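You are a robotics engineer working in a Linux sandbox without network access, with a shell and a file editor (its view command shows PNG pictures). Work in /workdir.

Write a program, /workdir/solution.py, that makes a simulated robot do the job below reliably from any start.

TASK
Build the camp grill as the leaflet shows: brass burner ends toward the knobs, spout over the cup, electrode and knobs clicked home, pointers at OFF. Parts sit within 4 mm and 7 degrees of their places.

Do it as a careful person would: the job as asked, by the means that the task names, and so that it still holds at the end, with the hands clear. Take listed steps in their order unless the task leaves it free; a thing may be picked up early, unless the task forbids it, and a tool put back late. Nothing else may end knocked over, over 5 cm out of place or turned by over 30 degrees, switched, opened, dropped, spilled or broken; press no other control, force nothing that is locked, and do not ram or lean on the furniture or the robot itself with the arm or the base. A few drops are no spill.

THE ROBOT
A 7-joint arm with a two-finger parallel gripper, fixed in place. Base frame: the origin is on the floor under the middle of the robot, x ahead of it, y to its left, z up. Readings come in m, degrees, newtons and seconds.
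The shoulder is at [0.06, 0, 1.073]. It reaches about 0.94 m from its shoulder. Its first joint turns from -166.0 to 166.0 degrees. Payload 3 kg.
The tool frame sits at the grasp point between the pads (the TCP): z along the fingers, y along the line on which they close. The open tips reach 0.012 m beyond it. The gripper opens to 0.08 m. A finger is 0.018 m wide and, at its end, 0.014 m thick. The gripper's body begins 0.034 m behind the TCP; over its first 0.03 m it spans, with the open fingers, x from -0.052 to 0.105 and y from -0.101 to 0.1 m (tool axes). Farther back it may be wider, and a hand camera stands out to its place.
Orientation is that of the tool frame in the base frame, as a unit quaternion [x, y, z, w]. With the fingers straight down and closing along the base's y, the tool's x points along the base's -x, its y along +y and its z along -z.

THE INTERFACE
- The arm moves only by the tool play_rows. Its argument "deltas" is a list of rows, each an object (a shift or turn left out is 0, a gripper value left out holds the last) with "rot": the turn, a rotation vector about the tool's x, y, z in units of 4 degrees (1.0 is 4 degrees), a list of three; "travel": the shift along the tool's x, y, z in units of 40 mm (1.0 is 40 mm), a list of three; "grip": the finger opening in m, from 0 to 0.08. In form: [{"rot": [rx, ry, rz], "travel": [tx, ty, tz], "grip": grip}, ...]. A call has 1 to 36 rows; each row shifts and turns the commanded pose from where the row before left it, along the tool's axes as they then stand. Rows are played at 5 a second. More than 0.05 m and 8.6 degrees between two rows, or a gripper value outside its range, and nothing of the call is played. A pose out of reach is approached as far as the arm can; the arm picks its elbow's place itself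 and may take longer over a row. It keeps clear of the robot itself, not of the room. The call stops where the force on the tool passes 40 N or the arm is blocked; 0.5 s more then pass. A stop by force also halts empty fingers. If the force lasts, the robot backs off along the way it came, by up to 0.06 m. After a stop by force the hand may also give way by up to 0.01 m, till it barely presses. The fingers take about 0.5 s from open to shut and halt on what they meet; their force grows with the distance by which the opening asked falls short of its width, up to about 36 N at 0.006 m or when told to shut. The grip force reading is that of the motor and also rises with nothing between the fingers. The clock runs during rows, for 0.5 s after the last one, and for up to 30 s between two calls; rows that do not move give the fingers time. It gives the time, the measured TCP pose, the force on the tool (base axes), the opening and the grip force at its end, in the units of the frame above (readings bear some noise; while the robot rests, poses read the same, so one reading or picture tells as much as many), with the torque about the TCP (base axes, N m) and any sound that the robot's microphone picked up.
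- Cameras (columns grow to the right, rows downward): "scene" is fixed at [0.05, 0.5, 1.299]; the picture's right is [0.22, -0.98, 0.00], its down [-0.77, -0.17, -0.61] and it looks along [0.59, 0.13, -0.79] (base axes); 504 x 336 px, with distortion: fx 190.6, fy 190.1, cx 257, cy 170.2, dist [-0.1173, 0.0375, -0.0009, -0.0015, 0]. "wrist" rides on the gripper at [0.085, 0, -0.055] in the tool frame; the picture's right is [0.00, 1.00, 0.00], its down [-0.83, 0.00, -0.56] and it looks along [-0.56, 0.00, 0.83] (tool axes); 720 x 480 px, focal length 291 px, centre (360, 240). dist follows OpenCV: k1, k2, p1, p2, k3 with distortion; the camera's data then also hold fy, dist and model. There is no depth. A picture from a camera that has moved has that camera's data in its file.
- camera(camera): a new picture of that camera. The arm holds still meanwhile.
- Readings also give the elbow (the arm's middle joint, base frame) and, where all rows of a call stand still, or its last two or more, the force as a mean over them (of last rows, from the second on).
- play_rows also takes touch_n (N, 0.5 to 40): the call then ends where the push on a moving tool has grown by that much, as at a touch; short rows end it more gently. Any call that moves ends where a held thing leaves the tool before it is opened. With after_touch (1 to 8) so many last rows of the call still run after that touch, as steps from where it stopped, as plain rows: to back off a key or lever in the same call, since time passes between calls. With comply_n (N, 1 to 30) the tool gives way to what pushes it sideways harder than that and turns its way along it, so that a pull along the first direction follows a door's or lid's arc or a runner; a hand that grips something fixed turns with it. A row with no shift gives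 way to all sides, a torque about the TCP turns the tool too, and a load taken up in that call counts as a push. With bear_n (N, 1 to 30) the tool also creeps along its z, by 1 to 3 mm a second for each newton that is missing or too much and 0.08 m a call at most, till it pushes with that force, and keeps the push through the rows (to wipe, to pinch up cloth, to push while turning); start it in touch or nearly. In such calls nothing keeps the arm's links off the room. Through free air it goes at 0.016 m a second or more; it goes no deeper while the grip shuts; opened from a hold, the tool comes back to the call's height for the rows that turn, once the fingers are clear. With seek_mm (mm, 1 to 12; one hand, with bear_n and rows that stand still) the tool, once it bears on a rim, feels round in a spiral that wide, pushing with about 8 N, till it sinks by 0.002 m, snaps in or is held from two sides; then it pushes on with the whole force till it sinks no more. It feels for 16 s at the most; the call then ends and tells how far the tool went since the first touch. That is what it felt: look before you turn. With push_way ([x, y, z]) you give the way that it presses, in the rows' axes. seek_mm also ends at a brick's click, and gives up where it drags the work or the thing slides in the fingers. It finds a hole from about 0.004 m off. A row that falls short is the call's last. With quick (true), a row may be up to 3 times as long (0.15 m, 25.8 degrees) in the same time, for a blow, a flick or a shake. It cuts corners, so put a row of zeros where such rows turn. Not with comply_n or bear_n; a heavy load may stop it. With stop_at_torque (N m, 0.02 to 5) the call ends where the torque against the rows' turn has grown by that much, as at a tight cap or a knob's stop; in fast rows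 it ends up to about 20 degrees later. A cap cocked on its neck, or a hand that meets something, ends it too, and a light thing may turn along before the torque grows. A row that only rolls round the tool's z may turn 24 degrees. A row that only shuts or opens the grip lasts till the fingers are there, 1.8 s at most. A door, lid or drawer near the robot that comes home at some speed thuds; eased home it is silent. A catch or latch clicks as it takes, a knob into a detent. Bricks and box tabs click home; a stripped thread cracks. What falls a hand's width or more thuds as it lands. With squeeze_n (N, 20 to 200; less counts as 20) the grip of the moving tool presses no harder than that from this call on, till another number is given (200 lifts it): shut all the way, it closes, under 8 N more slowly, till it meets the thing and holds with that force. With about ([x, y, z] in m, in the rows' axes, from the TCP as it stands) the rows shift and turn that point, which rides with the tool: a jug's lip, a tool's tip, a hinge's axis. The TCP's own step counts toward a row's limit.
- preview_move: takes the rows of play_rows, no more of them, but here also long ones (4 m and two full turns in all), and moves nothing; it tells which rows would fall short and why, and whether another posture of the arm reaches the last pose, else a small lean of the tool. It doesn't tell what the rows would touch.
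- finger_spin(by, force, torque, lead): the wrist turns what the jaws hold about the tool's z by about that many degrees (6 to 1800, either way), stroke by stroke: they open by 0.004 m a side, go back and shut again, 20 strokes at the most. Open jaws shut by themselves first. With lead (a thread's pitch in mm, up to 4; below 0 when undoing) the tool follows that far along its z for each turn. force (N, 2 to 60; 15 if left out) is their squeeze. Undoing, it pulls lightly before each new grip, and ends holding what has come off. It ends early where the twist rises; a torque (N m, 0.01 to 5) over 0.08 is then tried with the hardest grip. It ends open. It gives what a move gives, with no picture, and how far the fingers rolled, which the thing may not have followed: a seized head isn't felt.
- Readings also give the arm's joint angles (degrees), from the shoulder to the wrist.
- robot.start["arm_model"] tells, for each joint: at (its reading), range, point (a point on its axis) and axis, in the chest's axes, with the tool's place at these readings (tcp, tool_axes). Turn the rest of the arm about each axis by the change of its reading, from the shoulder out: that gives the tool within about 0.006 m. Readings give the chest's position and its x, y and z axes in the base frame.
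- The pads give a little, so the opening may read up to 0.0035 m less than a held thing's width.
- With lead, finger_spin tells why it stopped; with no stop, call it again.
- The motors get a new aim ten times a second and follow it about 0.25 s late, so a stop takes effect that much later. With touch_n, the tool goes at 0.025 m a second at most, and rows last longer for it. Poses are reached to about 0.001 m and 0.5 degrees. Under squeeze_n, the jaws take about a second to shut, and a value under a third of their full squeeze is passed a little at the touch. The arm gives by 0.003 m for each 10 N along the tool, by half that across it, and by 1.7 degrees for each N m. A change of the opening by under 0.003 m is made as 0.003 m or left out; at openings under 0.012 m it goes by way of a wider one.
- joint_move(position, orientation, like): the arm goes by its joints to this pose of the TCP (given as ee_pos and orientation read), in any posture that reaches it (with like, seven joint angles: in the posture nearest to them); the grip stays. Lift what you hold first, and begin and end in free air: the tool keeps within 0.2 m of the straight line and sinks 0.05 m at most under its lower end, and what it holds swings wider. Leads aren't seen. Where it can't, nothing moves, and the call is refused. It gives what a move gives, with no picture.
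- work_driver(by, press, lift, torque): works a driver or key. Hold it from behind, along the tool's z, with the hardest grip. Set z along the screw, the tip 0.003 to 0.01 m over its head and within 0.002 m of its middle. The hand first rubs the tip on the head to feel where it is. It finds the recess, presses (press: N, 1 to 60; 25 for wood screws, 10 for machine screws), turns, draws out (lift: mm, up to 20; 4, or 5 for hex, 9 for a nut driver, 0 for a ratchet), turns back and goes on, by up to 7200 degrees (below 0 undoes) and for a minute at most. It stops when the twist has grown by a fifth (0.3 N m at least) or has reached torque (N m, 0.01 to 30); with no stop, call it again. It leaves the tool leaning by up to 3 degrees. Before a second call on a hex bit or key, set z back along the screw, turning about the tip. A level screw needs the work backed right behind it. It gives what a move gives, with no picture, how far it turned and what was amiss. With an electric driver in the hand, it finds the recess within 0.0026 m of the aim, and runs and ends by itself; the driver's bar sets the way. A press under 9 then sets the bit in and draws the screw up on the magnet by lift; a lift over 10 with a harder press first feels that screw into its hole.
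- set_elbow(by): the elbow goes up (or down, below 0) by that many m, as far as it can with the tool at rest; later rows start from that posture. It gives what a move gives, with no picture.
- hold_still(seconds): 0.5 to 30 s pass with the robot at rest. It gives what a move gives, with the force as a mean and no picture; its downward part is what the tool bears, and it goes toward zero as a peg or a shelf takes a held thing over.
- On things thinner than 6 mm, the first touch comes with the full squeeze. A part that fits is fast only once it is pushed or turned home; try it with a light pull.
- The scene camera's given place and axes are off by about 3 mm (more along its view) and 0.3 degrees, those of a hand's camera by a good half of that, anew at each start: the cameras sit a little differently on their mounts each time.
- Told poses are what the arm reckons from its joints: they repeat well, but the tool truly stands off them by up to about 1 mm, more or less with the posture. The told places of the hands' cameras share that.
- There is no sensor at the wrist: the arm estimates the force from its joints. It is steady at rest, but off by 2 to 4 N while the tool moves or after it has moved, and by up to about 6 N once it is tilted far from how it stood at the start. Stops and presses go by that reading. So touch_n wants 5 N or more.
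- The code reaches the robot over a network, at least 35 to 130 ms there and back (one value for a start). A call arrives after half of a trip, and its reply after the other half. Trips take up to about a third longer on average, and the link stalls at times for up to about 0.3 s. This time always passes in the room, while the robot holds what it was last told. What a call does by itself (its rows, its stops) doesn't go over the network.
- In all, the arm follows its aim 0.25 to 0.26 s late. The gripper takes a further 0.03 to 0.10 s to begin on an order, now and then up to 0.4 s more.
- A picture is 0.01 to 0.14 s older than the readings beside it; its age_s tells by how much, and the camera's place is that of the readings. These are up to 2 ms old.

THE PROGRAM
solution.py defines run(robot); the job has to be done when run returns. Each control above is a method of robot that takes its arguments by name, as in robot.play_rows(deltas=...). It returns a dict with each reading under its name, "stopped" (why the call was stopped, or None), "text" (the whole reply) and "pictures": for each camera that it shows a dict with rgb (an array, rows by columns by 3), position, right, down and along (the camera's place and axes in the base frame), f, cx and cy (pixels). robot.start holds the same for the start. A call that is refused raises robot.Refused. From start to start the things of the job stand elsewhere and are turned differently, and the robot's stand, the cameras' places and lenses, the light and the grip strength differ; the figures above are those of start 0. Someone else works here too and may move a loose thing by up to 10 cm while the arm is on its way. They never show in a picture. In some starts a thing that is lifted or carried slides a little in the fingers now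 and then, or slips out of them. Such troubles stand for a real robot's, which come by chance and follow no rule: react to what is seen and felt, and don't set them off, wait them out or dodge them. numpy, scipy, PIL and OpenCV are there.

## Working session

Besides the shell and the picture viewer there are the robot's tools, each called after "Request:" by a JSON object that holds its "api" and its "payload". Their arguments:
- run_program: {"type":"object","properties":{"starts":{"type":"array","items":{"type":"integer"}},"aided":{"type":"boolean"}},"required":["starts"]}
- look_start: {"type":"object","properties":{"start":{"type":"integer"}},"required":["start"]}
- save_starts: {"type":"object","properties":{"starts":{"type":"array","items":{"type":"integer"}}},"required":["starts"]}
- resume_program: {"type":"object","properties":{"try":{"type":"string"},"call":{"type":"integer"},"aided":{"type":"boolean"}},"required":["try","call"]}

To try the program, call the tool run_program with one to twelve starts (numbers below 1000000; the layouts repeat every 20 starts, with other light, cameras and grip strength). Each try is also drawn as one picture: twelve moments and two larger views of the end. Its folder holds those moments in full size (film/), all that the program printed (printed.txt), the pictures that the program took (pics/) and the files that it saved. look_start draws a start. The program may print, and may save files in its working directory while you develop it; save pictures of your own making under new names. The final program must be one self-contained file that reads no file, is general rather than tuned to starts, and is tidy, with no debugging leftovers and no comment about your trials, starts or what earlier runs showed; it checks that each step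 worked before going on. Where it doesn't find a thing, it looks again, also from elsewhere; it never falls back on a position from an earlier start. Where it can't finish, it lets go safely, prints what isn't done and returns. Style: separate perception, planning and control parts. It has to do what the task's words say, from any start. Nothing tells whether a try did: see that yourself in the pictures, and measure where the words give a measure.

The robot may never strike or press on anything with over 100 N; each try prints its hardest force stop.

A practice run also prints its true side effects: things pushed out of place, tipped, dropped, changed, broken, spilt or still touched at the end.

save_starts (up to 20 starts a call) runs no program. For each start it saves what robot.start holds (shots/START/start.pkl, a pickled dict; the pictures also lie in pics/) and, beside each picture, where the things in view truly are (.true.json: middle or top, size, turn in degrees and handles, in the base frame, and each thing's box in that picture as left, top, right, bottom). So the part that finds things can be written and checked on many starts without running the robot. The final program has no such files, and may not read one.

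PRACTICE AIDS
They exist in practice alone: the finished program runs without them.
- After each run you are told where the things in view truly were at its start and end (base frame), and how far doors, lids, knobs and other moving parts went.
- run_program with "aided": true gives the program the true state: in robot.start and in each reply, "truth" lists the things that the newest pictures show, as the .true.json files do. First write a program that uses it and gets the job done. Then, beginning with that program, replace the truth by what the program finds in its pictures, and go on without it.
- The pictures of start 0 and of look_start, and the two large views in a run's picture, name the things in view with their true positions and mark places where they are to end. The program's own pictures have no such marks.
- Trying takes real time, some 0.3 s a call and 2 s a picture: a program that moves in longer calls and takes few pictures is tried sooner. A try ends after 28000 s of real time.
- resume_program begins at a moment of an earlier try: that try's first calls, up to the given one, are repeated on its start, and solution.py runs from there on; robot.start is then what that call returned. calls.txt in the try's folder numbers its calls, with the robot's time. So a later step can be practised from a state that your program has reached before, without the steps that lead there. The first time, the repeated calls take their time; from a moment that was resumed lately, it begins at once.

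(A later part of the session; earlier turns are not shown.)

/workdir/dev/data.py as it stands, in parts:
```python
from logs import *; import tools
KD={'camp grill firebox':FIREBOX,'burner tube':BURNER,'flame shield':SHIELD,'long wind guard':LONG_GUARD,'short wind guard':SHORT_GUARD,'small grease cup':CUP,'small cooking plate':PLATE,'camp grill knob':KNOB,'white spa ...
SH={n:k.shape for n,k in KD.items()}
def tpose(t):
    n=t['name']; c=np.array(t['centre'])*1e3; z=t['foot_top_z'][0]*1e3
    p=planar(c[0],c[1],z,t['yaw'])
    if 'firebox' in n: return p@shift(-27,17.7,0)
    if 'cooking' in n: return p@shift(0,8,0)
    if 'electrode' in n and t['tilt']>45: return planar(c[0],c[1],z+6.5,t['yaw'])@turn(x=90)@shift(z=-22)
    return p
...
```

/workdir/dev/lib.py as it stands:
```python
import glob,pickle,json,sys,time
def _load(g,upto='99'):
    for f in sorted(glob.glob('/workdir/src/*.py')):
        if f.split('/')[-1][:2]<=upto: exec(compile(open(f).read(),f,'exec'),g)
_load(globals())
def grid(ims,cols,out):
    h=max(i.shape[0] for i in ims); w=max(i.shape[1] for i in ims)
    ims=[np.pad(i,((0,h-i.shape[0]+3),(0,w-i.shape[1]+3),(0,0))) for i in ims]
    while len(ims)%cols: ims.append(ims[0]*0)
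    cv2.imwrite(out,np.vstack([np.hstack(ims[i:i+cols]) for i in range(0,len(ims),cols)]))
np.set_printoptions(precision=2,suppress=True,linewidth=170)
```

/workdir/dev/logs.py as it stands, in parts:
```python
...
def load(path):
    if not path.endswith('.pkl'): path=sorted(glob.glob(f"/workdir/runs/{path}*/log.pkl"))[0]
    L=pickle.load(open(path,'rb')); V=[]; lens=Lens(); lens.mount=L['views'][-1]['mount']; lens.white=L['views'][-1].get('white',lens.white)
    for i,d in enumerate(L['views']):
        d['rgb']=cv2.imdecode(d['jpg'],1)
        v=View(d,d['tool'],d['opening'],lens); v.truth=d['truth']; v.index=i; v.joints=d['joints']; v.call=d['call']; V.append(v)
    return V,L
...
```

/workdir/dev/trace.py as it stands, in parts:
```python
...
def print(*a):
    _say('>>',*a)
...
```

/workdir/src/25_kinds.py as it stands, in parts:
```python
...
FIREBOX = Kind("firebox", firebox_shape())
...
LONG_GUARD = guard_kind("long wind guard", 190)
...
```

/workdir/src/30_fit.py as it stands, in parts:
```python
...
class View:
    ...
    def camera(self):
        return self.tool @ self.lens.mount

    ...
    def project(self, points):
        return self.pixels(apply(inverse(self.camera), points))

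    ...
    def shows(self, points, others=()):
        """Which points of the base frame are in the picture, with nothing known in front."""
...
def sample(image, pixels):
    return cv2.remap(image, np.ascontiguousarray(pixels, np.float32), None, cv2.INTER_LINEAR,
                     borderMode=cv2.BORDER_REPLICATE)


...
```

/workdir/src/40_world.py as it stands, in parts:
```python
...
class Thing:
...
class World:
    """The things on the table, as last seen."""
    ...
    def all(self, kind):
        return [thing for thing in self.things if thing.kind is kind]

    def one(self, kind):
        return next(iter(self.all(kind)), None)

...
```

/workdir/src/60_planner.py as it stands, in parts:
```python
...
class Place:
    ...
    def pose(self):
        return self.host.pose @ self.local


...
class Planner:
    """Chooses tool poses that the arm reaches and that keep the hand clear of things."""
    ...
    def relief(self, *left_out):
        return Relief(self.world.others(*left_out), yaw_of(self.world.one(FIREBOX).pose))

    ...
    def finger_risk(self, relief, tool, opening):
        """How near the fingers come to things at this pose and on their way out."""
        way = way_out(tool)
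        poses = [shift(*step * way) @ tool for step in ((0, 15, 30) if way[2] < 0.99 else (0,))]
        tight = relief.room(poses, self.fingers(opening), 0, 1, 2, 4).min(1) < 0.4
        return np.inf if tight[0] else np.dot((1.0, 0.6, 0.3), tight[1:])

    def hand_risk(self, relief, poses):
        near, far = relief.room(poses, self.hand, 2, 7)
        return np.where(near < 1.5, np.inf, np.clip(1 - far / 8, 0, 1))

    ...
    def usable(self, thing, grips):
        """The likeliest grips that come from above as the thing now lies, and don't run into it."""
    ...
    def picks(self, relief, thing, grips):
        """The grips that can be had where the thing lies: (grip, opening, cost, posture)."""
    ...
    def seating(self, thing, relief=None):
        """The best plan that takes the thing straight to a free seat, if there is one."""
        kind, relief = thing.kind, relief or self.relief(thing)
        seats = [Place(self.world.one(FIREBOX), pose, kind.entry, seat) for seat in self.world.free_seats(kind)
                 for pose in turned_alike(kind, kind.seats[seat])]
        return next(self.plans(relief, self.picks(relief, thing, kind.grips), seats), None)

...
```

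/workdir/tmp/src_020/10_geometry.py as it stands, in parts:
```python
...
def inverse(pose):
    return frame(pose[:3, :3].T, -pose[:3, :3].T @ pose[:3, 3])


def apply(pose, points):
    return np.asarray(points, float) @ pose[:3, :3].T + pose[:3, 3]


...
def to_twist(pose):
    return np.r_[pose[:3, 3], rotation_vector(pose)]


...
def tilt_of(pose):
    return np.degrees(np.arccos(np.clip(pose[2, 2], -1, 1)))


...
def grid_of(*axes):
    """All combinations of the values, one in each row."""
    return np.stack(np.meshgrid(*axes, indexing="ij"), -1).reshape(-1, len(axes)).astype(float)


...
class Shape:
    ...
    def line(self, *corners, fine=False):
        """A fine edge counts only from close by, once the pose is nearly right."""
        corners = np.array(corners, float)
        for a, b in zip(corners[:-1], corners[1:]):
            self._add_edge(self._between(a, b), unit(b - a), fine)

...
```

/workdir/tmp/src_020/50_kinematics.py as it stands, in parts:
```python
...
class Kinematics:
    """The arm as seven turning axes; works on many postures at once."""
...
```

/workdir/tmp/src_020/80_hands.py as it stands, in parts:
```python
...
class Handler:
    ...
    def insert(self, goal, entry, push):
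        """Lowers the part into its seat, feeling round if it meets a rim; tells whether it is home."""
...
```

```bash
cd /workdir && awk -F'[][|]' '$2>=738' runs/022_start9/trace.txt | grep -v 'refit \(burner\|flame\|knob\|elec\|leaf\|grease\)' | cut -c1-190 | head -90
```

```text
[738|v135] sink -5 err [-0.   0.5  0.4] [-0.1  0.1 -0.3] F [ 0.9 -0.8 -0.7] stopped in row 4: the force on
[738|v135] lower True short 0.4 clicks 3
[743|v136] refit firebox 0.58 [-0.3  0.1 -0.  -0.   0.   0.1] z740.2
[743|v136] refit short wind guard 0.81 [ 0.4 -0.8  0.   0.   0.   0.2] z800.8
[743|v136] >> short wind guard in place
[743|v136] seat short wind guard [0.1 0.2 0.4]
[743|v136] plan long wind guard ('0.6 o16.8 w2.8', array([ 0.,  0., 61.]), 'h136', 'p12', None, ('firebox', 0, 0))
[748|v137] refit long wind guard 0.88 [ 0.  -0.2  0.2  0.   0.   0.1] z743.8
[748|v137] plan long wind guard ('0.6 o16.8 w2.8', array([ 0.,  0., 61.]), 'h136', 'p12', None, ('firebox', 0, 0))
[752|v138] refit long wind guard 0.84 [-0.1  0.2 -0.1  0.   0.1  0. ] z743.7
[752|v138] plan long wind guard ('0.6 o16.8 w2.8', array([ 0.,  0., 61.]), 'h136', 'p12', None, ('firebox', 0, 0))
[755|v138] sink 6 err [-0.1 -0.1  5.6] [0.2 0.4 0.2] F [ 0.8 -2.4  0.1] None
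[757|v138] sink 0 err [ 0.5 -0.  -0.5] [0.1 0.3 0.3] F [-1.3 -1.9  0.1] None
[759|v138] closed o2.2 F [-1.5 -2.   0.3]
[762|v139] hold 0.75 [-0.4 -0.3  0.7  3.  -1.  -0.5] o2.2 F [-0.4 -2.5 -0.1]
[765|v139] q [  19   -3   39  140    2   54 -169]
[767|v140] hold 0.84 [ 0.  -0.1 -0.  -0.  -0.1 -0. ] o2.2 F [ 0.   0.5 -1.6]
[767|v140] refit firebox 0.82 [ 0.4  0.8 -0.2  0.  -0.  -0. ] z740.0
[767|v140] q [  19   -3   39  140    2   54 -169]
[769|v140] sink 32 err [-0.1  0.4 32.3] [-0.1 -0.2 -0.2] F [ 1.1  0.1 -0.6] None
[771|v141] hold 0.79 [-0.5  0.5  0.2 -3.7 -0.6  0.6] o2.2 F [ 1.2  0.1 -0.6]
[771|v141] refit firebox 0.78 [-0.6  1.5 -0.3 -0.  -0.  -0.1] z739.7
[772|v141] guide [ 3.1  0.3 13.7 -0.3  1.5  0.1] F [ 1.5 -1.   0.3] stopped in row 17: the force o
[774|v141] sink -5 err [ 0.   0.5 21.4] [ 0.1 -0.4 -0. ] F [ 1.  -0.6  0.7] stopped in row 3: the force on
[775|v141] lower False short 11.1 clicks 3
[779|v141] q [  18   -4   39  140    6   53 -173]
[781|v142] hold 0.76 [ 0.1 -0.   0.1  0.1 -8.3  0.1] o2.2 F [ 0.4 -1.2  0.4]
[781|v142] refit firebox 0.60 [ 0.  -0.1  0.   0.   0.   0.3] z739.7
[784|v142] q [  19   -9   39  146    9   43 -175]
[786|v142] sink 32 err [ 0.2  0.2 32. ] [-0.1 -0.1 -0.2] F [ 0.1 -0.2  0.6] None
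[788|v143] hold 0.85 [-0.   0.   0.1  0.  -0.  -0. ] o2.2 F [ 0.  -0.3  0.5]
[788|v143] refit firebox 0.55 [ 0.4  0.5  0.1  0.  -0.   0. ] z739.9
[789|v143] guide [ 2.8 -0.2 12.9 -0.3  1.5 -0.1] F [0.3 0.2 1.2] stopped in row 16: the force o
[790|v143] sink -5 err [ 2.9  3.1 20.8] [-0.1 -1.2  0.2] F [ 0.2 -0.2  1.6] stopped in row 3: the force on
[791|v143] lower False short -4.3 clicks 3
[795|v143] q [  22   -8   37  146    8   42 -174]
[797|v144] hold 0.82 [-0.3  0.1 -0.3 -0.2  7.6 -0. ] o2.2 F [ 0.3 -1.2  0.1]
[797|v144] refit firebox 0.56 [-0.6 -0.4 -0.1 -0.  -0.   0.1] z739.7
[800|v144] q [  22   -4   36  141    6   52 -173]
[802|v144] sink 32 err [-0.8  0.3 31.9] [0.1 0.1 0.1] F [ 1.3 -0.8 -0.7] None
[804|v145] hold 0.86 [-0.  -0.  -0.1  0.1 -0.  -0. ] o2.2 F [ 1.2 -0.7 -0.8]
[804|v145] refit firebox 0.59 [0.3 0.4 0.1 0.  0.  0. ] z739.8
[805|v145] guide [ 2.9  0.1 12.9  0.1  1.5 -0. ] F [ 0.  -1.6  3.8] stopped in row 17: the force o
[806|v145] sink -5 err [ 3.1  3.4 20.9] [ 0.  -1.1 -0.1] F [ 0.5 -1.4  0. ] stopped in row 3: the force on
[807|v145] lower False short -4.3 clicks 3
[811|v145] q [  22   -4   36  141    6   52 -173]
[813|v146] hold 0.63 [-0.2  0.1 -1.2 -0.4  8.3  0. ] o2.2 F [-0.8 -0.2 -0.9]
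[813|v146] refit firebox 0.59 [-0.5 -0.2 -0.  -0.   0.  -0.1] z739.8
[816|v146] q [  22    2   35  135    4   62 -172]
[818|v146] sink 32 err [ 0.3 -0.  32.3] [ 0.4  0.  -0.4] F [ 0.5 -1.6 -0.8] None
[820|v147] hold 0.74 [-0.   0.  -0.1 -0.3  0.   0.2] o2.2 F [ 0.5 -1.7 -0.8]
[820|v147] refit firebox 0.56 [ 0.5 -2.6 -0.   0.  -0.  -0.1] z739.8
[821|v147] guide [ 1.8  0.3  3.4 -0.4  0.4 -0.3] F [ 3.6 -1.5  7.5] None
[822|v147] sink -5 err [ 0.6  1.5 11.4] [-0.4 -0.1  0.5] F [ 1.8 -3.1  0.9] stopped in row 4: the force on
[822|v147] lower False short 11.4 clicks 3
[823|v147] >> the long wind guard did not go in
[823|v147] RECOVER the long wind guard did not go in long wind guard [288.6 372.1 907.6] None
[827|v147] sink -8 err [ 0.   0.6 24.6] [ 0.2  0.2 -0.1] F [ 0.1 -2.  -0.5] stopped in row 6: the force on
[843|v150] refit firebox 0.79 [ 0.5  0.4  0.1  0.1 -0.   0. ] z739.9
[843|v150] refit plate tray 0.88 [-0.2  0.3  0.2  0.  -0.  -0.1] z740.1
[843|v150] refit cooking plate 0.79 [-0.1  0.1 -0.1 -0.  -0.  -0.1] z813.5
[843|v150] refit short wind guard 0.82 [-0.2 -0.2 -0.5  0.   0.   0.3] z800.6
[843|v150] refit long wind guard 0.25 [0. 0. 0. 0. 0. 0.] z768.2
[843|v150] refit long wind guard 0.25 [0. 0. 0. 0. 0. 0.] z768.2
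[843|v150] stray long wind guard [('0.35', array([142.1, 369.9, 750.8]), '136 64'), ('0.34', array([257. , 347.3, 853.5]), '46 148'), ('0.30', array([139.4, 364.2, 761.4]), '-45 135')] TRUE 
[891|v162] refit firebox 0.82 [-0.  -0.3 -0.2  0.1  0.1  0. ] z739.7
[891|v162] refit plate tray 0.76 [ 0.1  0.  -0.1  0.   0.  -0. ] z740.0
[891|v162] refit cooking plate 0.86 [-0.1  0.1  0.1  0.  -0.  -0. ] z813.5
[891|v162] refit short wind guard 0.81 [-0.1  0.1  0.4  0.  -0.  -0.4] z800.7
[891|v162] stray long wind guard [('0.89', array([261.7, 651.6, 754.9]), '-44 105'), ('0.72', array([-36.3, 843. , 774. ]), '-53 1'), ('0.60', array([-21. , 868.5, 753.5]), '127 129')] TRUE 
[899|v164] refit plate tray 0.85 [-0.  -0.1  0.  -0.  -0.   0. ] z740.0
[899|v164] refit long wind guard 0.93 [-0.2 -0.7  0.1  0.   0.  -0.1] z763.1
[899|v164] plan long wind guard None
[899|v164] hindrance None
[899|v164] plan long wind guard None
[899|v164] >> the long wind guard can't be gripped where it lies
[899|v164] RECOVER the long wind guard can't be gripped where it lies None [246.7 681.4 839.7] None
[915|v167] refit firebox 0.59 [ 2.7 -4.4 -0.1 -0.  -0.   1.9] z739.7
[915|v167] refit plate tray 0.85 [ 0.  -0.1  0.1  0.  -0.   0. ] z740.1
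[915|v167] refit long wind guard 0.90 [ 0.   0.2 -0.1  0.   0.  -0. ] z763.3
[923|v169] refit plate tray 0.84 [-0.1  0.   0.1 -0.  -0.  -0. ] z740.2
[923|v169] refit long wind guard 0.94 [-0.1 -0.2  0.1  0.   0.  -0. ] z763.1
[923|v169] plan long wind guard None
[923|v169] hindrance None
[923|v169] plan long wind guard None
[923|v169] >> the long wind guard can't be gripped where it lies
[926|v169] >> not done: long wind guard
[926|v169] cpu 260
```

```bash
cd /workdir && cat dev/ov.py dev/logs.py dev/data.py | cut -c1-220
```

```text
from data import *
# ov.py run cols scale crop idx... : overlay of world model
V,L=load(sys.argv[1]); KN={k.name:k for k in KD.values()}; ims=[]
sc=float(sys.argv[3]); crop=None if sys.argv[4]=='-' else list(map(int,sys.argv[4].split(',')))
for i in map(int,sys.argv[5:]):
    v=V[i]; d=L['views'][i]; W=[(KN[n].shape,p) for n,p,_ in L['views'][min(i+0,len(V)-1)].get('world',[])]
    im=np.clip(v.rgb*v.gain,0,255)[...,::-1]
    im=cv2.resize((255*(im/255.)**.75).astype(np.uint8),None,fx=sc,fy=sc,interpolation=cv2.INTER_CUBIC)
    items=list(W)
    if 'load' in d: items.append((KN[d['load'][0]].shape,v.tool@d['load'][1]))
    for k,(shape,pose) in enumerate(items):
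        pts,pix,n,_=visible_edges(v,shape,pose,items[:k]+items[k+1:])
        if not len(pts): continue
        off,st=nearest_edges(v,pix,n,2.5)
        for p,o,s in zip(pix,off,st): cv2.circle(im,tuple(np.round(((p+.5)*sc-.5)*16).astype(int)),14,(0,255,0) if abs(o)<1 and s>3 else (0,0,255),-1,cv2.LINE_AA,4)
    im=im[::-1,::-1]
    if crop: im=im[int(crop[1]*sc):int(crop[3]*sc),int(crop[0]*sc):int(crop[2]*sc)]
    im=im.copy(); cv2.putText(im,str(i),(5,20),0,.6,(0,255,255),2); ims.append(im)
grid(ims,int(sys.argv[2]),'/workdir/tmp/a.png')
from lib import *
def load(path):
    if not path.endswith('.pkl'): path=sorted(glob.glob(f"/workdir/runs/{path}*/log.pkl"))[0]
    L=pickle.load(open(path,'rb')); V=[]; lens=Lens(); lens.mount=L['views'][-1]['mount']; lens.white=L['views'][-1].get('white',lens.white)
    for i,d in enumerate(L['views']):
        d['rgb']=cv2.imdecode(d['jpg'],1)
        v=View(d,d['tool'],d['opening'],lens); v.truth=d['truth']; v.index=i; v.joints=d['joints']; v.call=d['call']; V.append(v)
    return V,L
def show(V,cols=3,sc=.9,out='/workdir/tmp/a.png',crop=None):
    ims=[]
    for v in V:
        im=np.clip(v.rgb*v.gain,0,255)[...,::-1]
        im=(255*(im/255.)**.8).astype(np.uint8)[::-1,::-1]
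        if crop: im=im[crop[1]:crop[3],crop[0]:crop[2]]
        im=cv2.resize(im,None,fx=sc,fy=sc,interpolation=cv2.INTER_CUBIC if sc>1 else cv2.INTER_AREA).copy()
        cv2.putText(im,str(v.index),(5,20),0,.6,(0,255,255),2); ims.append(im)
    grid(ims,cols,out)
if __name__=='__main__':
    V,L=load(sys.argv[1]); idx=[]
    for a in sys.argv[5:]: idx+= list(range(int(a.split(':')[0]),int(a.split(':')[1]))) if ':' in a else [int(a)]
    show([V[i] for i in idx if i<len(V)],int(sys.argv[2]),float(sys.argv[3]),crop=None if sys.argv[4]=='-' else list(map(int,sys.argv[4].split(','))))
from logs import *; import tools
KD={'camp grill firebox':FIREBOX,'burner tube':BURNER,'flame shield':SHIELD,'long wind guard':LONG_GUARD,'short wind guard':SHORT_GUARD,'small grease cup':CUP,'small cooking plate':PLATE,'camp grill knob':KNOB,'white spa
SH={n:k.shape for n,k in KD.items()}
def tpose(t):
    n=t['name']; c=np.array(t['centre'])*1e3; z=t['foot_top_z'][0]*1e3
    p=planar(c[0],c[1],z,t['yaw'])
    if 'firebox' in n: return p@shift(-27,17.7,0)
    if 'cooking' in n: return p@shift(0,8,0)
    if 'electrode' in n and t['tilt']>45: return planar(c[0],c[1],z+6.5,t['yaw'])@turn(x=90)@shift(z=-22)
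    return p
def truth_of(V):
    T={}
    for v in V:
        for t in v.truth: T[(t['name'],tuple(np.round(t['centre'],2)))]=t
    return [(t['name'],tpose(t)) for t in T.values()]
def surveys(cal=True):
    C=pickle.load(open('/workdir/tmp/cal.pkl','rb'))
    for d,(m,p) in C.items():
        V,L=load('/workdir/'+d+'/log.pkl')
        g=grid_of(np.arange(-200,950,15),np.arange(-200,950,15),[740]); r=np.hypot(g[:,0]-60,g[:,1]); az=np.degrees(np.arctan2(g[:,1],g[:,0]-60))
        V[0].lens.white=table_white(V[:6],g[(r>400)&(r<750)&(az>5)&(az<85)])
        if cal: V[0].lens.mount=m
        yield d[5:],V,truth_of(V)
def layout(s):
    T={}
    for k in (s,s+20,s+40):
        for f in glob.glob(f'/workdir/shots/{k}/pics/*.true.json'):
            J=json.load(open(f)); J=J if isinstance(J,list) else J.get('things',J)
            for t in J: T[(t['name'],tuple(np.round(t['centre'],2)))]=t
    W=World(); W.things=[Thing(KD[t['name']],tpose(t)) for t in T.values() if t['name'] in KD]
    for k in (PLATE_TRAY,BURNER_TRAY):
        if W.one(k) and W.one(k).pose[:2,1]@W.one(k).pose[:2,3]<0: W.one(k).pose=W.one(k).pose@turn(z=180)
    return W
def layout_full(s):
    W=layout(s)
    def away(p): return p if p[:2,1]@p[:2,3]>0 else p@turn(z=180)
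    if not W.one(PLATE_TRAY): W.things.append(Thing(PLATE_TRAY,away(W.one(LONG_GUARD).pose)@shift(0,-142,-4)))
    if not W.one(BURNER_TRAY):
        g=max((away(g.pose) for g in W.all(SHORT_GUARD)),key=lambda p:p[:2,1]@p[:2,3]); W.things.append(Thing(BURNER_TRAY,g@shift(20,-142,-4)))
    return W
```

```bash
cd /workdir/dev && python3 ov.py 022_start9 2 1.25 - 140 141 143 147 && python3 - <<'E'
from data import *
np.set_printoptions(precision=1,suppress=True,linewidth=200)
V,L=load('022_start9')
for i in (135,136,140,141,142,143,144,145,146,147):
    d=L['views'][i]
    fb=[p for n,p,_ in d['world'] if n=='firebox'][0]
    T=[t for t in d['truth'] if 'firebox' in t['name']]
    print(i,to_twist(inverse(tpose(T[0]))@fb) if T else None, [ (np.array(t['centre'])*1e3,t['yaw'],t['tilt']) for t in d['truth'] if 'long' in t['name']], apply(d['tool']@d['load'][1],(0,0,34)) if 'load' in d else '')
E
```

```text
135 [-0.4  0.   0.  -0.1  0.1 -0.2] [(array([288., 677., 778.]), -44.0, 0)] [271.5 209.5 865.5]
136 [-0.1 -0.4  0.2 -0.1  0.1 -0.5] [(array([288., 677., 778.]), -44.0, 0)] 
140 [-0.4 -0.3  0.2 -0.2  0.1 -0.4] [(array([290., 370., 919.]), 47.0, 3)] [288.  369.9 917.9]
141 [ 0.   0.5 -0.  -0.1  0.1 -0.4] [(array([290., 370., 867.]), 47.0, 3)] [289.2 368.  866.1]
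142 [-0.6  1.9 -0.3 -0.2  0.1 -0.5] [(array([286., 371., 920.]), 47.0, 6)] [284.8 368.3 918.6]
143 [-0.6  1.9 -0.3 -0.2  0.1 -0.2] [(array([288., 373., 867.]), 47.0, 3)] [287.  370.6 865.3]
144 [-0.1  2.4 -0.1 -0.2  0.1 -0.2] [(array([290., 375., 921.]), 47.0, 9)] [289.1 373.4 918.8]
145 [-0.8  2.  -0.3 -0.2  0.1 -0.2] [(array([286., 373., 867.]), 47.0, 1)] [285.5 370.9 865.5]
146 [-0.5  2.4 -0.2 -0.2  0.1 -0.2] [(array([290., 375., 921.]), 47.0, 9)] [289.3 373.7 919.9]
147 [-1.   2.3 -0.2 -0.2  0.1 -0.3] [(array([287., 372., 867.]), 47.0, 1)] [286.8 370.3 866.1]
```

View /workdir/tmp/a.png

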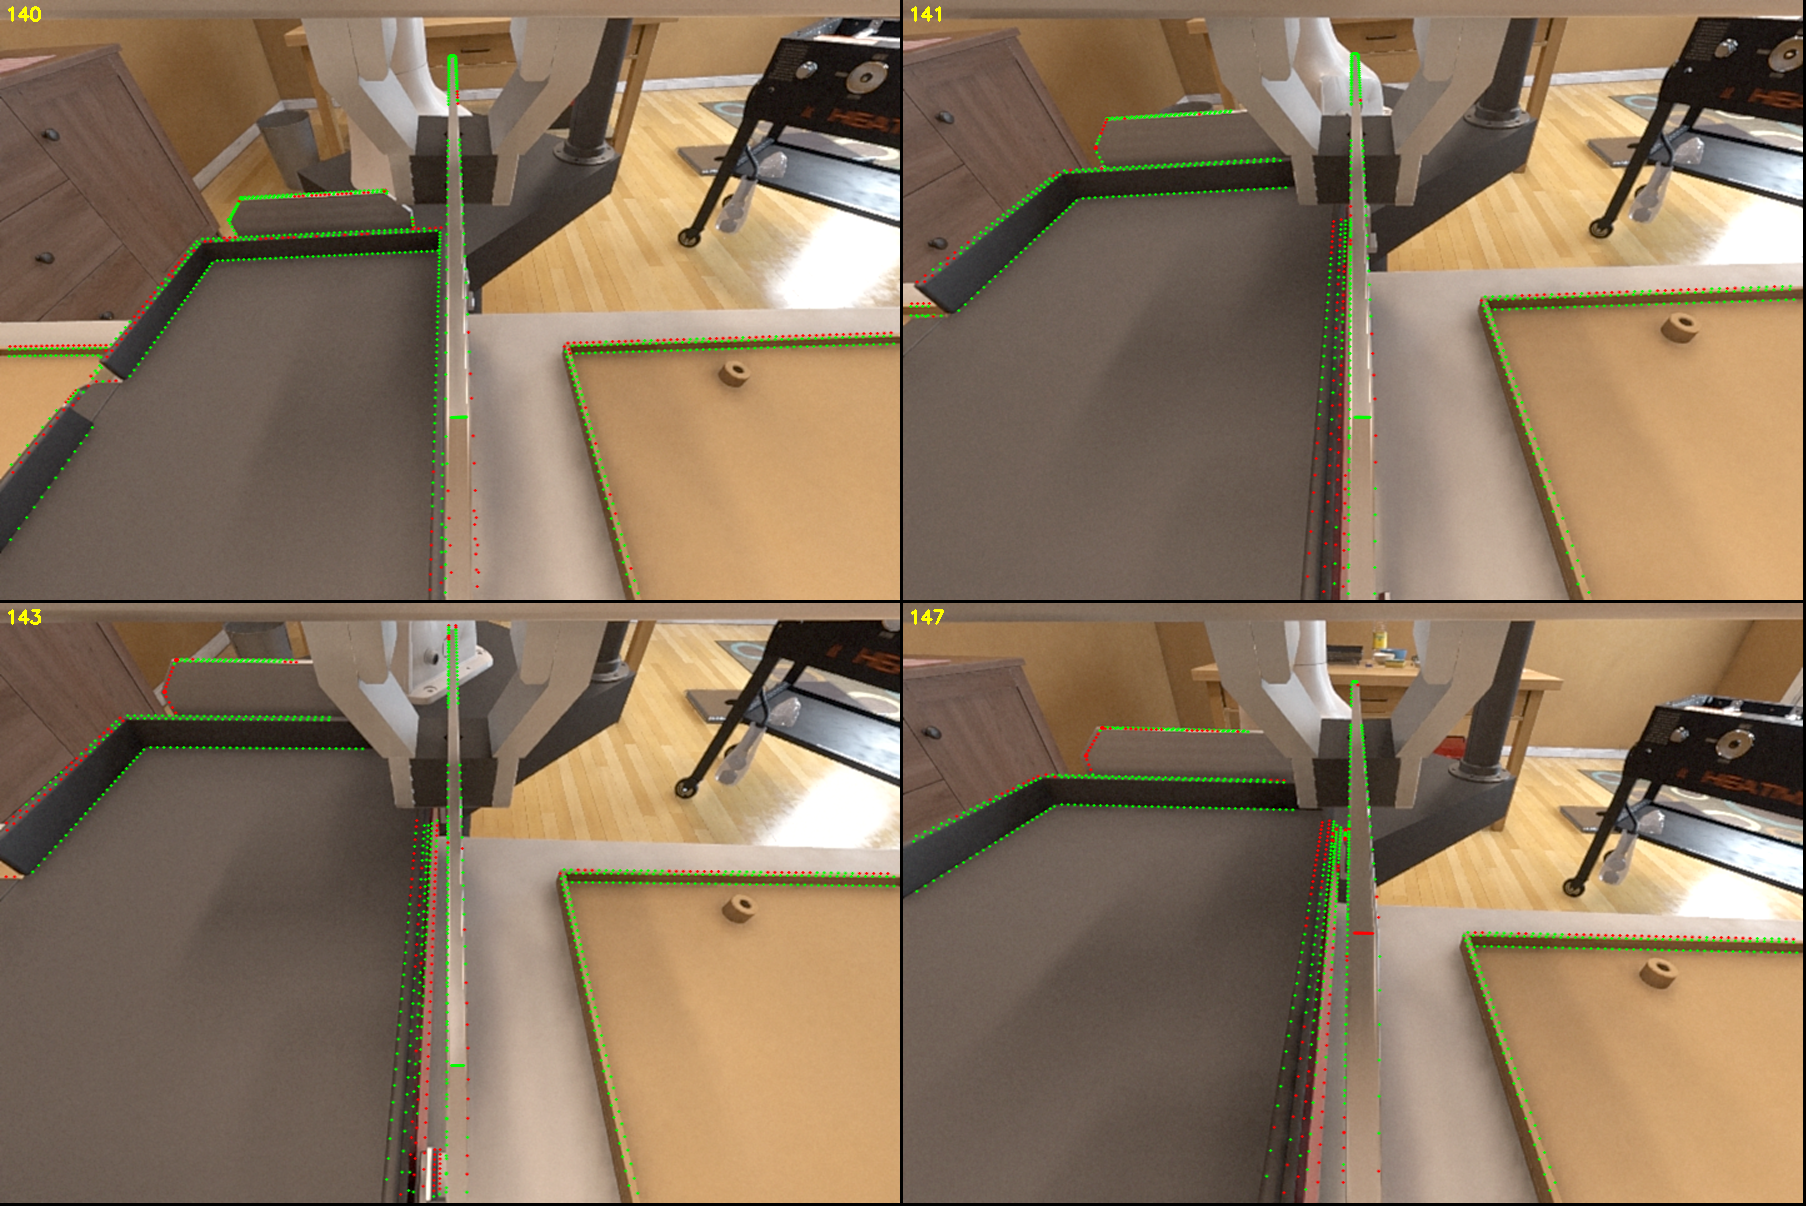

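```bash
cd /workdir && cat dev/slips.py && python3 - <<'E'
import pickle,glob,numpy as np,os
for f in sorted(glob.glob('runs/*/calls.txt')):
    d=os.path.dirname(f)
    if not os.path.exists(d+'/log.pkl'): continue
    try: L=pickle.load(open(d+'/log.pkl','rb'))
    except Exception as e: continue
    C=L['calls']; grips=0; last=None
    for i,(n,kw,r) in enumerate(C):
        if 'squeeze_n' in kw and 'ee_pos' in r: grips+=1; last=(i,r)
        if 'left the tool' in str(r.get('stopped')) and last:
            p0=np.array(last[1]['ee_pos'])*1e3; p=np.array(r['ee_pos'])*1e3
            print(d[5:],'call',i+1,'grip#',grips,'w%.1f'%(last[1]['gripper_width']*1e3),'dt %.1f'%(r['time']-last[1]['time']),'moved',np.round(p-p0),'at',np.round(p))
E
```

```text
import pickle,sys,glob,numpy as np
np.set_printoptions(precision=0,suppress=True,linewidth=200)
for f in sorted(sum([glob.glob(f'/workdir/runs/{a}*/log.pkl') for a in sys.argv[1:]],[])):
    L=pickle.load(open(f,'rb')); C=[(i,c) for i,c in enumerate(L['calls']) if 'ee_pos' in c[2]]; g=None; n=0
    for i,(name,kw,r) in C:
        if 'squeeze_n' in kw: g=(i,r); n+=1
        if 'left the tool' in str(r['stopped']) and g:
            print(f.split('/')[-2],'grip#',n,'call',i+1,'w%.0f'%(g[1]['gripper_width']*1e3),'dt %.1f'%(r['time']-g[1]['time']),'moved',(np.array(r['ee_pos'])-g[1]['ee_pos'])*1e3,'at',np.array(r['ee_pos'])*1e3,r.get('heard'))
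    print('   ',f.split('/')[-2],'grips',n)Traceback (most recent call last):
  File "<stdin>", line 7, in <module>
TypeError: list indices must be integers or slices, not str
```

```bash
cd /workdir && python3 dev/slips.py 01 02 2>&1 | awk '/grips/{n+=$NF; r++; next} {print} END{print r" runs", n" grips"}' | cut -c1-150; python3 - <<'E'
import pickle,numpy as np
L=pickle.load(open('/workdir/runs/022_start9/log.pkl','rb'))
for t in L['views'][-1]['truth']+L['views'][157]['truth']:
    if 'guard' in t['name']: print({k:v for k,v in t.items()})
E
```

```text
013_start12 grip# 2 call 93 w20 dt 5.7 moved [-7. 16. 90.] at [473. 115. 850.] None
014_start17 grip# 1 call 56 w12 dt 8.3 moved [209. -60.  91.] at [243. 407. 865.] None
016_start6 grip# 10 call 412 w4 dt 7.0 moved [ 88. -41. 107.] at [282. 504. 877.] None
016_start6 grip# 11 call 449 w4 dt 6.7 moved [ 47. -26. 101.] at [284. 531. 872.] None
016_start6 grip# 14 call 681 w4 dt 56.7 moved [  43. -137.  167.] at [ 517.   98. 1006.] None
020_start12 grip# 7 call 308 w11 dt 14.2 moved [ 540. -266.  106.] at [455. 320. 881.] None
021_start10 grip# 15 call 703 w4 dt 11.1 moved [ 37.  34. 150.] at [233. 586. 931.] None
022_start9 grip# 7 call 412 w40 dt 3.1 moved [ 0.  1. 30.] at [658.  94. 788.] None
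022_start9 grip# 12 call 593 w4 dt 7.2 moved [ 30.  43. 111.] at [122. 598. 881.] None
30 runs 165 grips
{'name': 'long wind guard', 'centre': [0.261, 0.652, 0.754], 'size': [0.19, 0.003, 0.068], 'yaw': -44.0, 'tilt': 106, 'foot_top_z': [0.744, 0.765]}
{'name': 'short wind guard', 'centre': [0.447, 0.396, 0.834], 'size': [0.13, 0.003, 0.068], 'yaw': -43.0, 'tilt': 0, 'foot_top_z': [0.8, 0.868]}
{'name': 'short wind guard', 'centre': [0.272, 0.21, 0.834], 'size': [0.13, 0.003, 0.068], 'yaw': -43.0, 'tilt': 0, 'foot_top_z': [0.8, 0.868]}
{'name': 'long wind guard', 'centre': [0.261, 0.652, 0.754], 'size': [0.19, 0.003, 0.068], 'yaw': -44.0, 'tilt': 106, 'foot_top_z': [0.744, 0.765]}
{'name': 'short wind guard', 'centre': [0.447, 0.396, 0.834], 'size': [0.13, 0.003, 0.068], 'yaw': -43.0, 'tilt': 0, 'foot_top_z': [0.8, 0.868]}
{'name': 'short wind guard', 'centre': [0.272, 0.21, 0.834], 'size': [0.13, 0.003, 0.068], 'yaw': -43.0, 'tilt': 0, 'foot_top_z': [0.8, 0.868]}
```

```bash
cd /workdir/dev && python3 ov.py 022_start9 2 1.2 - 137 163 164 168
```

```text
(no output)
```

View /workdir/tmp/a.png

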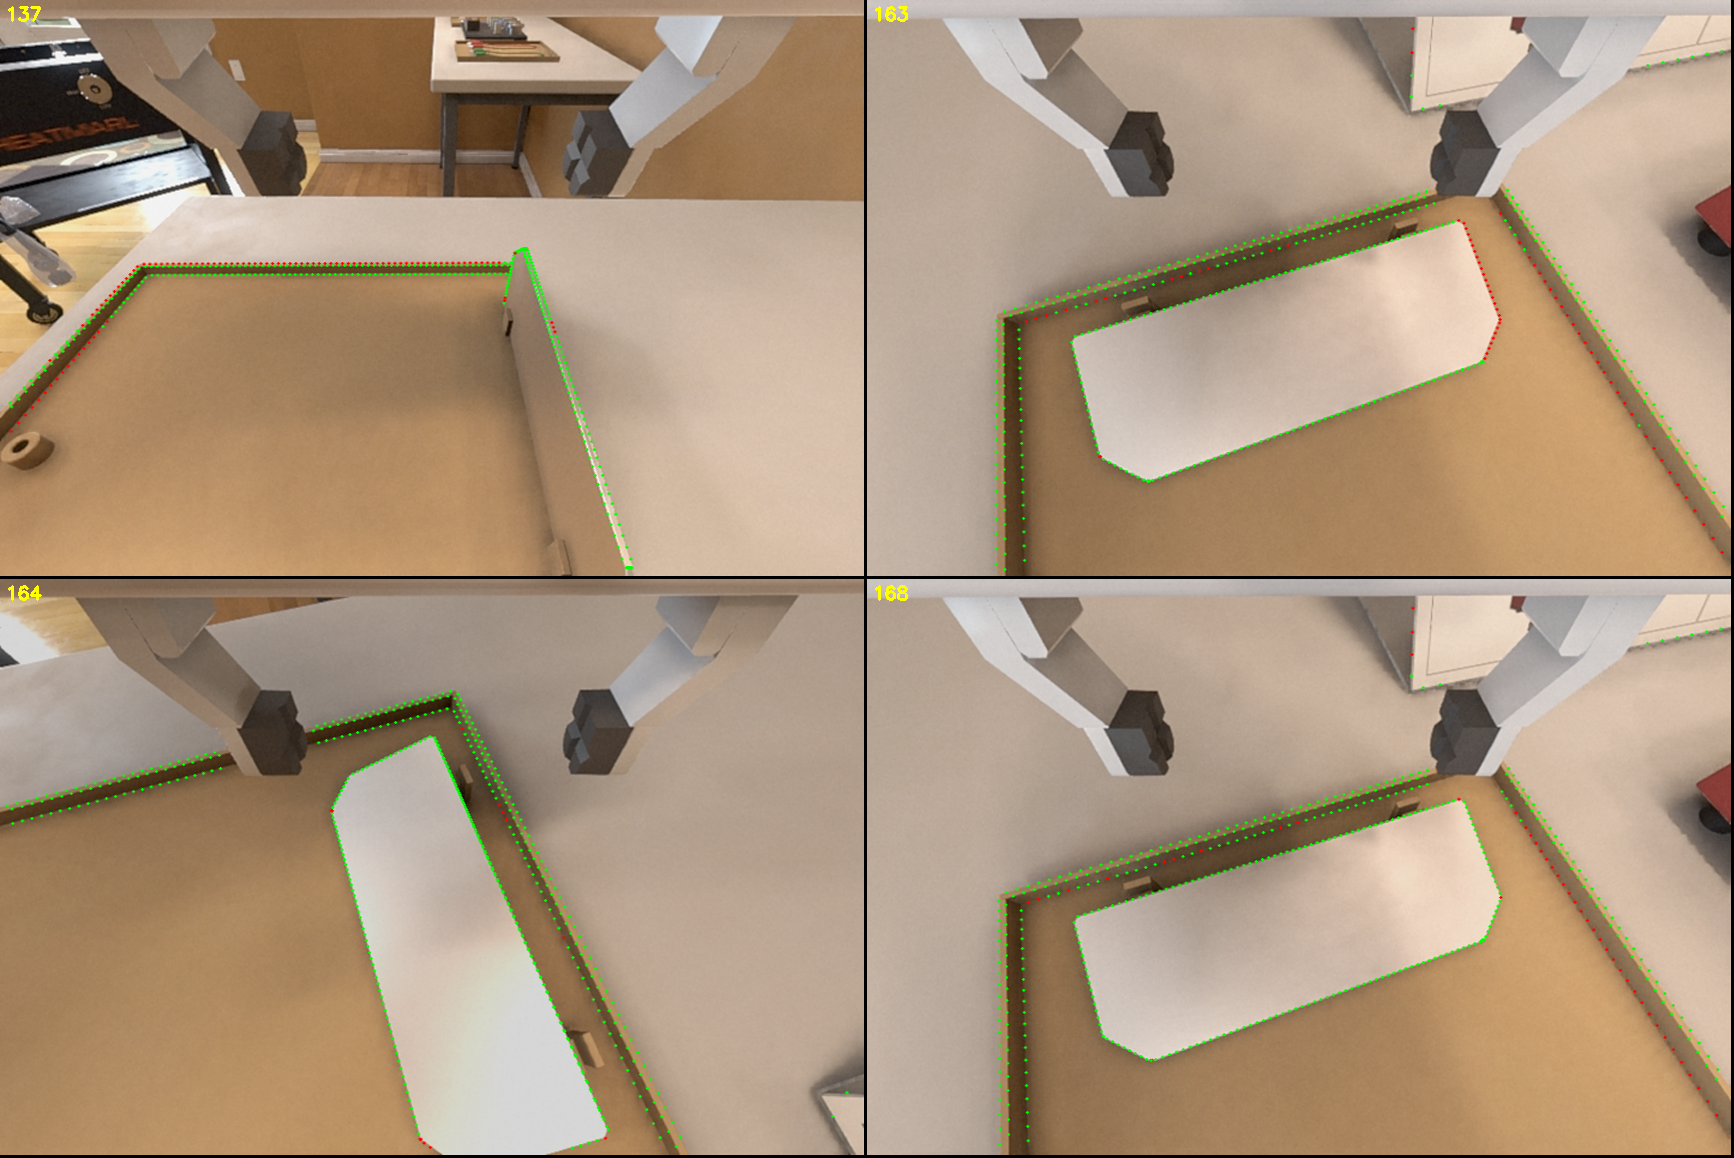

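```bash
cd /workdir && python3 - <<'E'
import pickle,numpy as np,re
np.set_printoptions(precision=1,suppress=True,linewidth=200)
for run in ['021_start4','021_start10','022_start0','022_start2','022_start9','022_start10']:
    L=pickle.load(open(f'runs/{run}/log.pkl','rb')); C=[(i,c) for i,c in enumerate(L['calls']) if 'ee_pos' in c[2]]
    on=False
    for i,(n,kw,r) in C:
        if 'squeeze_n' in kw and 3<r['gripper_width']*1e3<5 and r['grip_force']>5: on=True; s=f'{run} {i+1} g{r["grip_force"]:.0f}:'
        elif on and n=='play_rows':
            if any('grip' in d for d in kw['deltas']): on=False; print(s)
            else: s+=' %.1f/%.0f%s'%(r['gripper_width']*1e3,r['contact_force'][2],'!' if 'left' in str(r['stopped']) else '')
E
grep -h "plan cooking" runs/02[12]*/trace.txt | cut -d' ' -f5- | sort | uniq -c | cut -c1-120
```

```text
021_start4 441 g37: 3.9/-4 3.9/-6 3.9/-4 3.9/-5 3.9/-5 3.9/-5 3.9/-1 4.1/-5 4.1/-4
021_start10 592 g24: 4.3/-7 4.3/-6 4.3/-6 4.3/-6 4.3/-6 4.3/-5 3.9/3 3.9/3 3.9/-2 3.9/-3 3.9/-7 3.9/-5 3.9/-5 3.9/-4 3.9/-5 4.7/-3 5.1/-5 5.1/-1 5.1/6 5.1/-5 4.7/-5 3.9/-6 3.9/-5 3.9/-6 3.9/-5 3.9/-4 4.7/-2 5.1/-3 5.1/-4 4.3/-1 4.7/-1 4.3/-5 3.9/-6 4.3/-6 4.3/-5 4.3/-5 4.7/-4 5.1/-1 5.1/-6 5.1/-2 4.3/-1 5.1/-7 4.7/-4 4.3/-1 3.9/-0 3.9/-1
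021_start10 696 g24: 4.3/-5 5.1/-5 0.0/0!
021_start10 734 g24: 4.3/-6 4.3/-5 4.3/-5 4.3/-6 4.3/-5 4.3/-5 3.9/-2 4.3/-2 4.7/-1 4.3/1 5.1/-7 10.9/20 5.1/-5 3.9/-2 3.9/-2 3.9/-3
022_start0 493 g36: 3.8/-4 3.8/-6 3.8/-7 3.8/-6 3.8/-5 3.8/-3 3.8/-4
022_start2 490 g24: 4.0/-5 4.0/-6 4.2/-6 4.2/-6 4.2/-5 3.9/-2 3.9/-1
022_start9 591 g28: 0.0/-1!
022_start9 656 g28: 4.0/-4 4.0/-6 4.0/-5 4.0/-6 4.0/-6 4.0/-4 4.0/-4
022_start10 494 g24: 4.3/-7 4.3/-5 4.3/-6 4.3/-5 4.3/-4 3.9/-3 3.9/-4
      3 ('0.3 o18.0 w4.0', array([ 0., 86., 26.]), 'h146', 'p0', None, ('firebox', 0, 0))
      3 ('0.3 o18.0 w4.0', array([ 0., 86., 26.]), 'h146', 'p1', None, ('firebox', 0, 0))
      3 ('0.6 o18.0 w4.0', array([ 0., 86., 26.]), 'h133', 'p1', None, ('firebox', 0, 0))
      3 ('0.9 o18.0 w4.0', array([-20., -86.,  26.]), 'h132', 'p0', None, ('firebox', 0, 0))
      9 ('0.9 o18.0 w4.0', array([-20., -86.,  26.]), 'h135', 'p0', None, ('firebox', 0, 0))
      6 ('1.4 o18.0 w4.0', array([-20., -86.,  26.]), 'h133', 'p1', None, ('firebox', 0, 0))
      1 ('1.6 o18.0 w4.0', array([ 20., -86.,  26.]), 'h135', 'p0', None, ('firebox', 0, 0))
      2 ('1.7 o18.0 w4.0', array([ 20., -86.,  26.]), 'h135', 'p0', None, ('firebox', 0, 0))
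```

```bash
cd /workdir/dev && cat lib.py mkstate.py | cut -c1-200; cat > ../tmp/g1.py <<'E'
import sys; sys.path.insert(0,'/workdir/dev')
from data import *
np.set_printoptions(precision=1,suppress=True,linewidth=200)
V,L=load('022_start9'); KN={k.name:k for k in KD.values()}
W=World(); W.things=[Thing(KN[n],p,s) for n,p,s in L['views'][169]['world']]
K=Kinematics(L['start']['arm_model'],L['start']['chest position']); P=Planner(K,W)
g=W.one(LONG_GUARD); R=P.relief(g)
print(tilt_of(g.pose), len(P.usable(g,g.kind.spare_grips)), len(P.picks(R,g,g.kind.spare_grips)))
for gr in P.usable(g,g.kind.spare_grips)[:6]:
    tool=g.pose@gr.tool; print(tool[:3,3],[P.finger_risk(R,tool,o) for o in (71,73,77,80)],P.hand_risk(R,tool[None]))
for kind in (LONG_GUARD,):
  for st in kind.stands:
    t=Thing(kind,W.one(FIREBOX).pose@st); u=P.usable(t,kind.grips); pk=P.picks(R,t,kind.grips); pl=P.seating(t,R)
    print(t.middle,len(u),len(pk),pl and pl.cost)
E
python3 ../tmp/g1.py
```

```text
import glob,pickle,json,sys,time
def _load(g,upto='99'):
    for f in sorted(glob.glob('/workdir/src/*.py')):
        if f.split('/')[-1][:2]<=upto: exec(compile(open(f).read(),f,'exec'),g)
_load(globals())
def grid(ims,cols,out):
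    h=max(i.shape[0] for i in ims); w=max(i.shape[1] for i in ims)
    ims=[np.pad(i,((0,h-i.shape[0]+3),(0,w-i.shape[1]+3),(0,0))) for i in ims]
    while len(ims)%cols: ims.append(ims[0]*0)
    cv2.imwrite(out,np.vstack([np.hstack(ims[i:i+cols]) for i in range(0,len(ims),cols)]))
np.set_printoptions(precision=2,suppress=True,linewidth=170)
# mkstate.py RUN VIEW -> dev/state.py (restores the world as it was after that view; resume at the printed call)
import pickle,sys,glob,base64
L=pickle.load(open(sorted(glob.glob(f'/workdir/runs/{sys.argv[1]}*/log.pkl'))[0],'rb')); i=int(sys.argv[2])
d=L['views'][i]; w=L['views'][min(i+1,len(L['views'])-1)]
S=dict(world=w['world'],mount=w['mount'],white=w['white'],start={k:L['start'][k] for k in('arm_model','chest position')})
open('/workdir/dev/state.py','w').write(f'''import base64
_ST=pickle.loads(base64.b64decode({base64.b64encode(pickle.dumps(S))!r}))
def _restore(self):
    KN={{k.name:k for k in (FIREBOX,LEAFLET,PLATE_TRAY,BURNER_TRAY,*ORDER)}}
    self.arm.lens.mount,self.arm.lens.white=_ST['mount'],_ST['white']
    self.world.things=[Thing(KN[n],p,s) for n,p,s in _ST['world']]
    self.look()
Scout.get_bearings=_restore
_ai=Arm.__init__
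def _arm_init(self,robot):
    robot.start=dict(robot.start,**_ST['start']); _ai(self,robot)
Arm.__init__=_arm_init
''')
print('resume at call',d['call']-1,[(n[:9],s) for n,p,s in w['world']])
105.26000626734597 30 0
[259.6 649.7 765.2] [inf, inf, inf, inf] [0.]
[259.6 649.7 765.2] [inf, inf, inf, inf] [0.]
[259.4 649.5 766.2] [inf, inf, inf, inf] [0.]
[259.4 649.5 766.2] [inf, inf, inf, inf] [0.]
[259.2 649.3 767.3] [inf, inf, inf, inf] [0.]
[259.2 649.3 767.3] [inf, inf, inf, inf] [0.]
[422.8 250.3 844.6] 74 74 4.22068213130055
[307.1 352.2 844.7] 74 74 4.02410537651049
```

```bash
cd /workdir/dev && cat > ../tmp/c1.py <<'E'
import sys; sys.path.insert(0,'/workdir/dev')
from data import *
V,L=load(sys.argv[1]); KN={k.name:k for k in KD.values()}
ims=[]
for name,(xs,ys) in (('plate tray',((-130,130),(110,170))),('burner tray',((-130,130),(80,170)))):
    best=[]
    for i,d in enumerate(L['views']):
        W=d.get('world',[]); T=[p for n,p,_ in W if n==name]
        if not T or 'load' in d: continue
        G=[p for n,p,s in W if 'guard' in n and s is None and np.linalg.norm(apply(inverse(T[0]),p[:3,3])[:2]-(0,130))<80]
        if G: continue
        pts=apply(T[0],grid_of(xs,ys,(20,)))
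        if V[i].shows(pts).all(): best.append((np.linalg.norm(V[i].camera[:3,3]-pts.mean(0)),i,T[0]))
    print(name,[(round(b[0]),b[1]) for b in sorted(best,key=lambda b:b[0])[:6]])
    for _,i,T in sorted(best,key=lambda b:b[0])[:2]:
        for z in (4,22):
            gx,gy=np.meshgrid(np.arange(*xs,1/3),np.arange(*ys,1/3)[::-1])
            pix=V[i].project(apply(T,np.dstack([gx,gy,0*gx+z])))
            im=np.clip(sample(V[i].image,pix),0,255).astype(np.uint8)[...,::-1].copy()
            for x in range(-120,121,20): cv2.putText(im,str(x),(int((x-xs[0])*3)-8,10),0,.35,(255,0,0)); cv2.line(im,(int((x-xs[0])*3),12),(int((x-xs[0])*3),20),(255,0,0))
            for y in range(ys[0],ys[1],10): cv2.putText(im,str(y),(0,int((ys[1]-y)*3)+3),0,.35,(255,0,0))
            ims.append(im)
grid(ims,2,'/workdir/tmp/a.png')
E
python3 ../tmp/c1.py 022_start0
```

```text
plate tray []
burner tray [(366, 109)]
```

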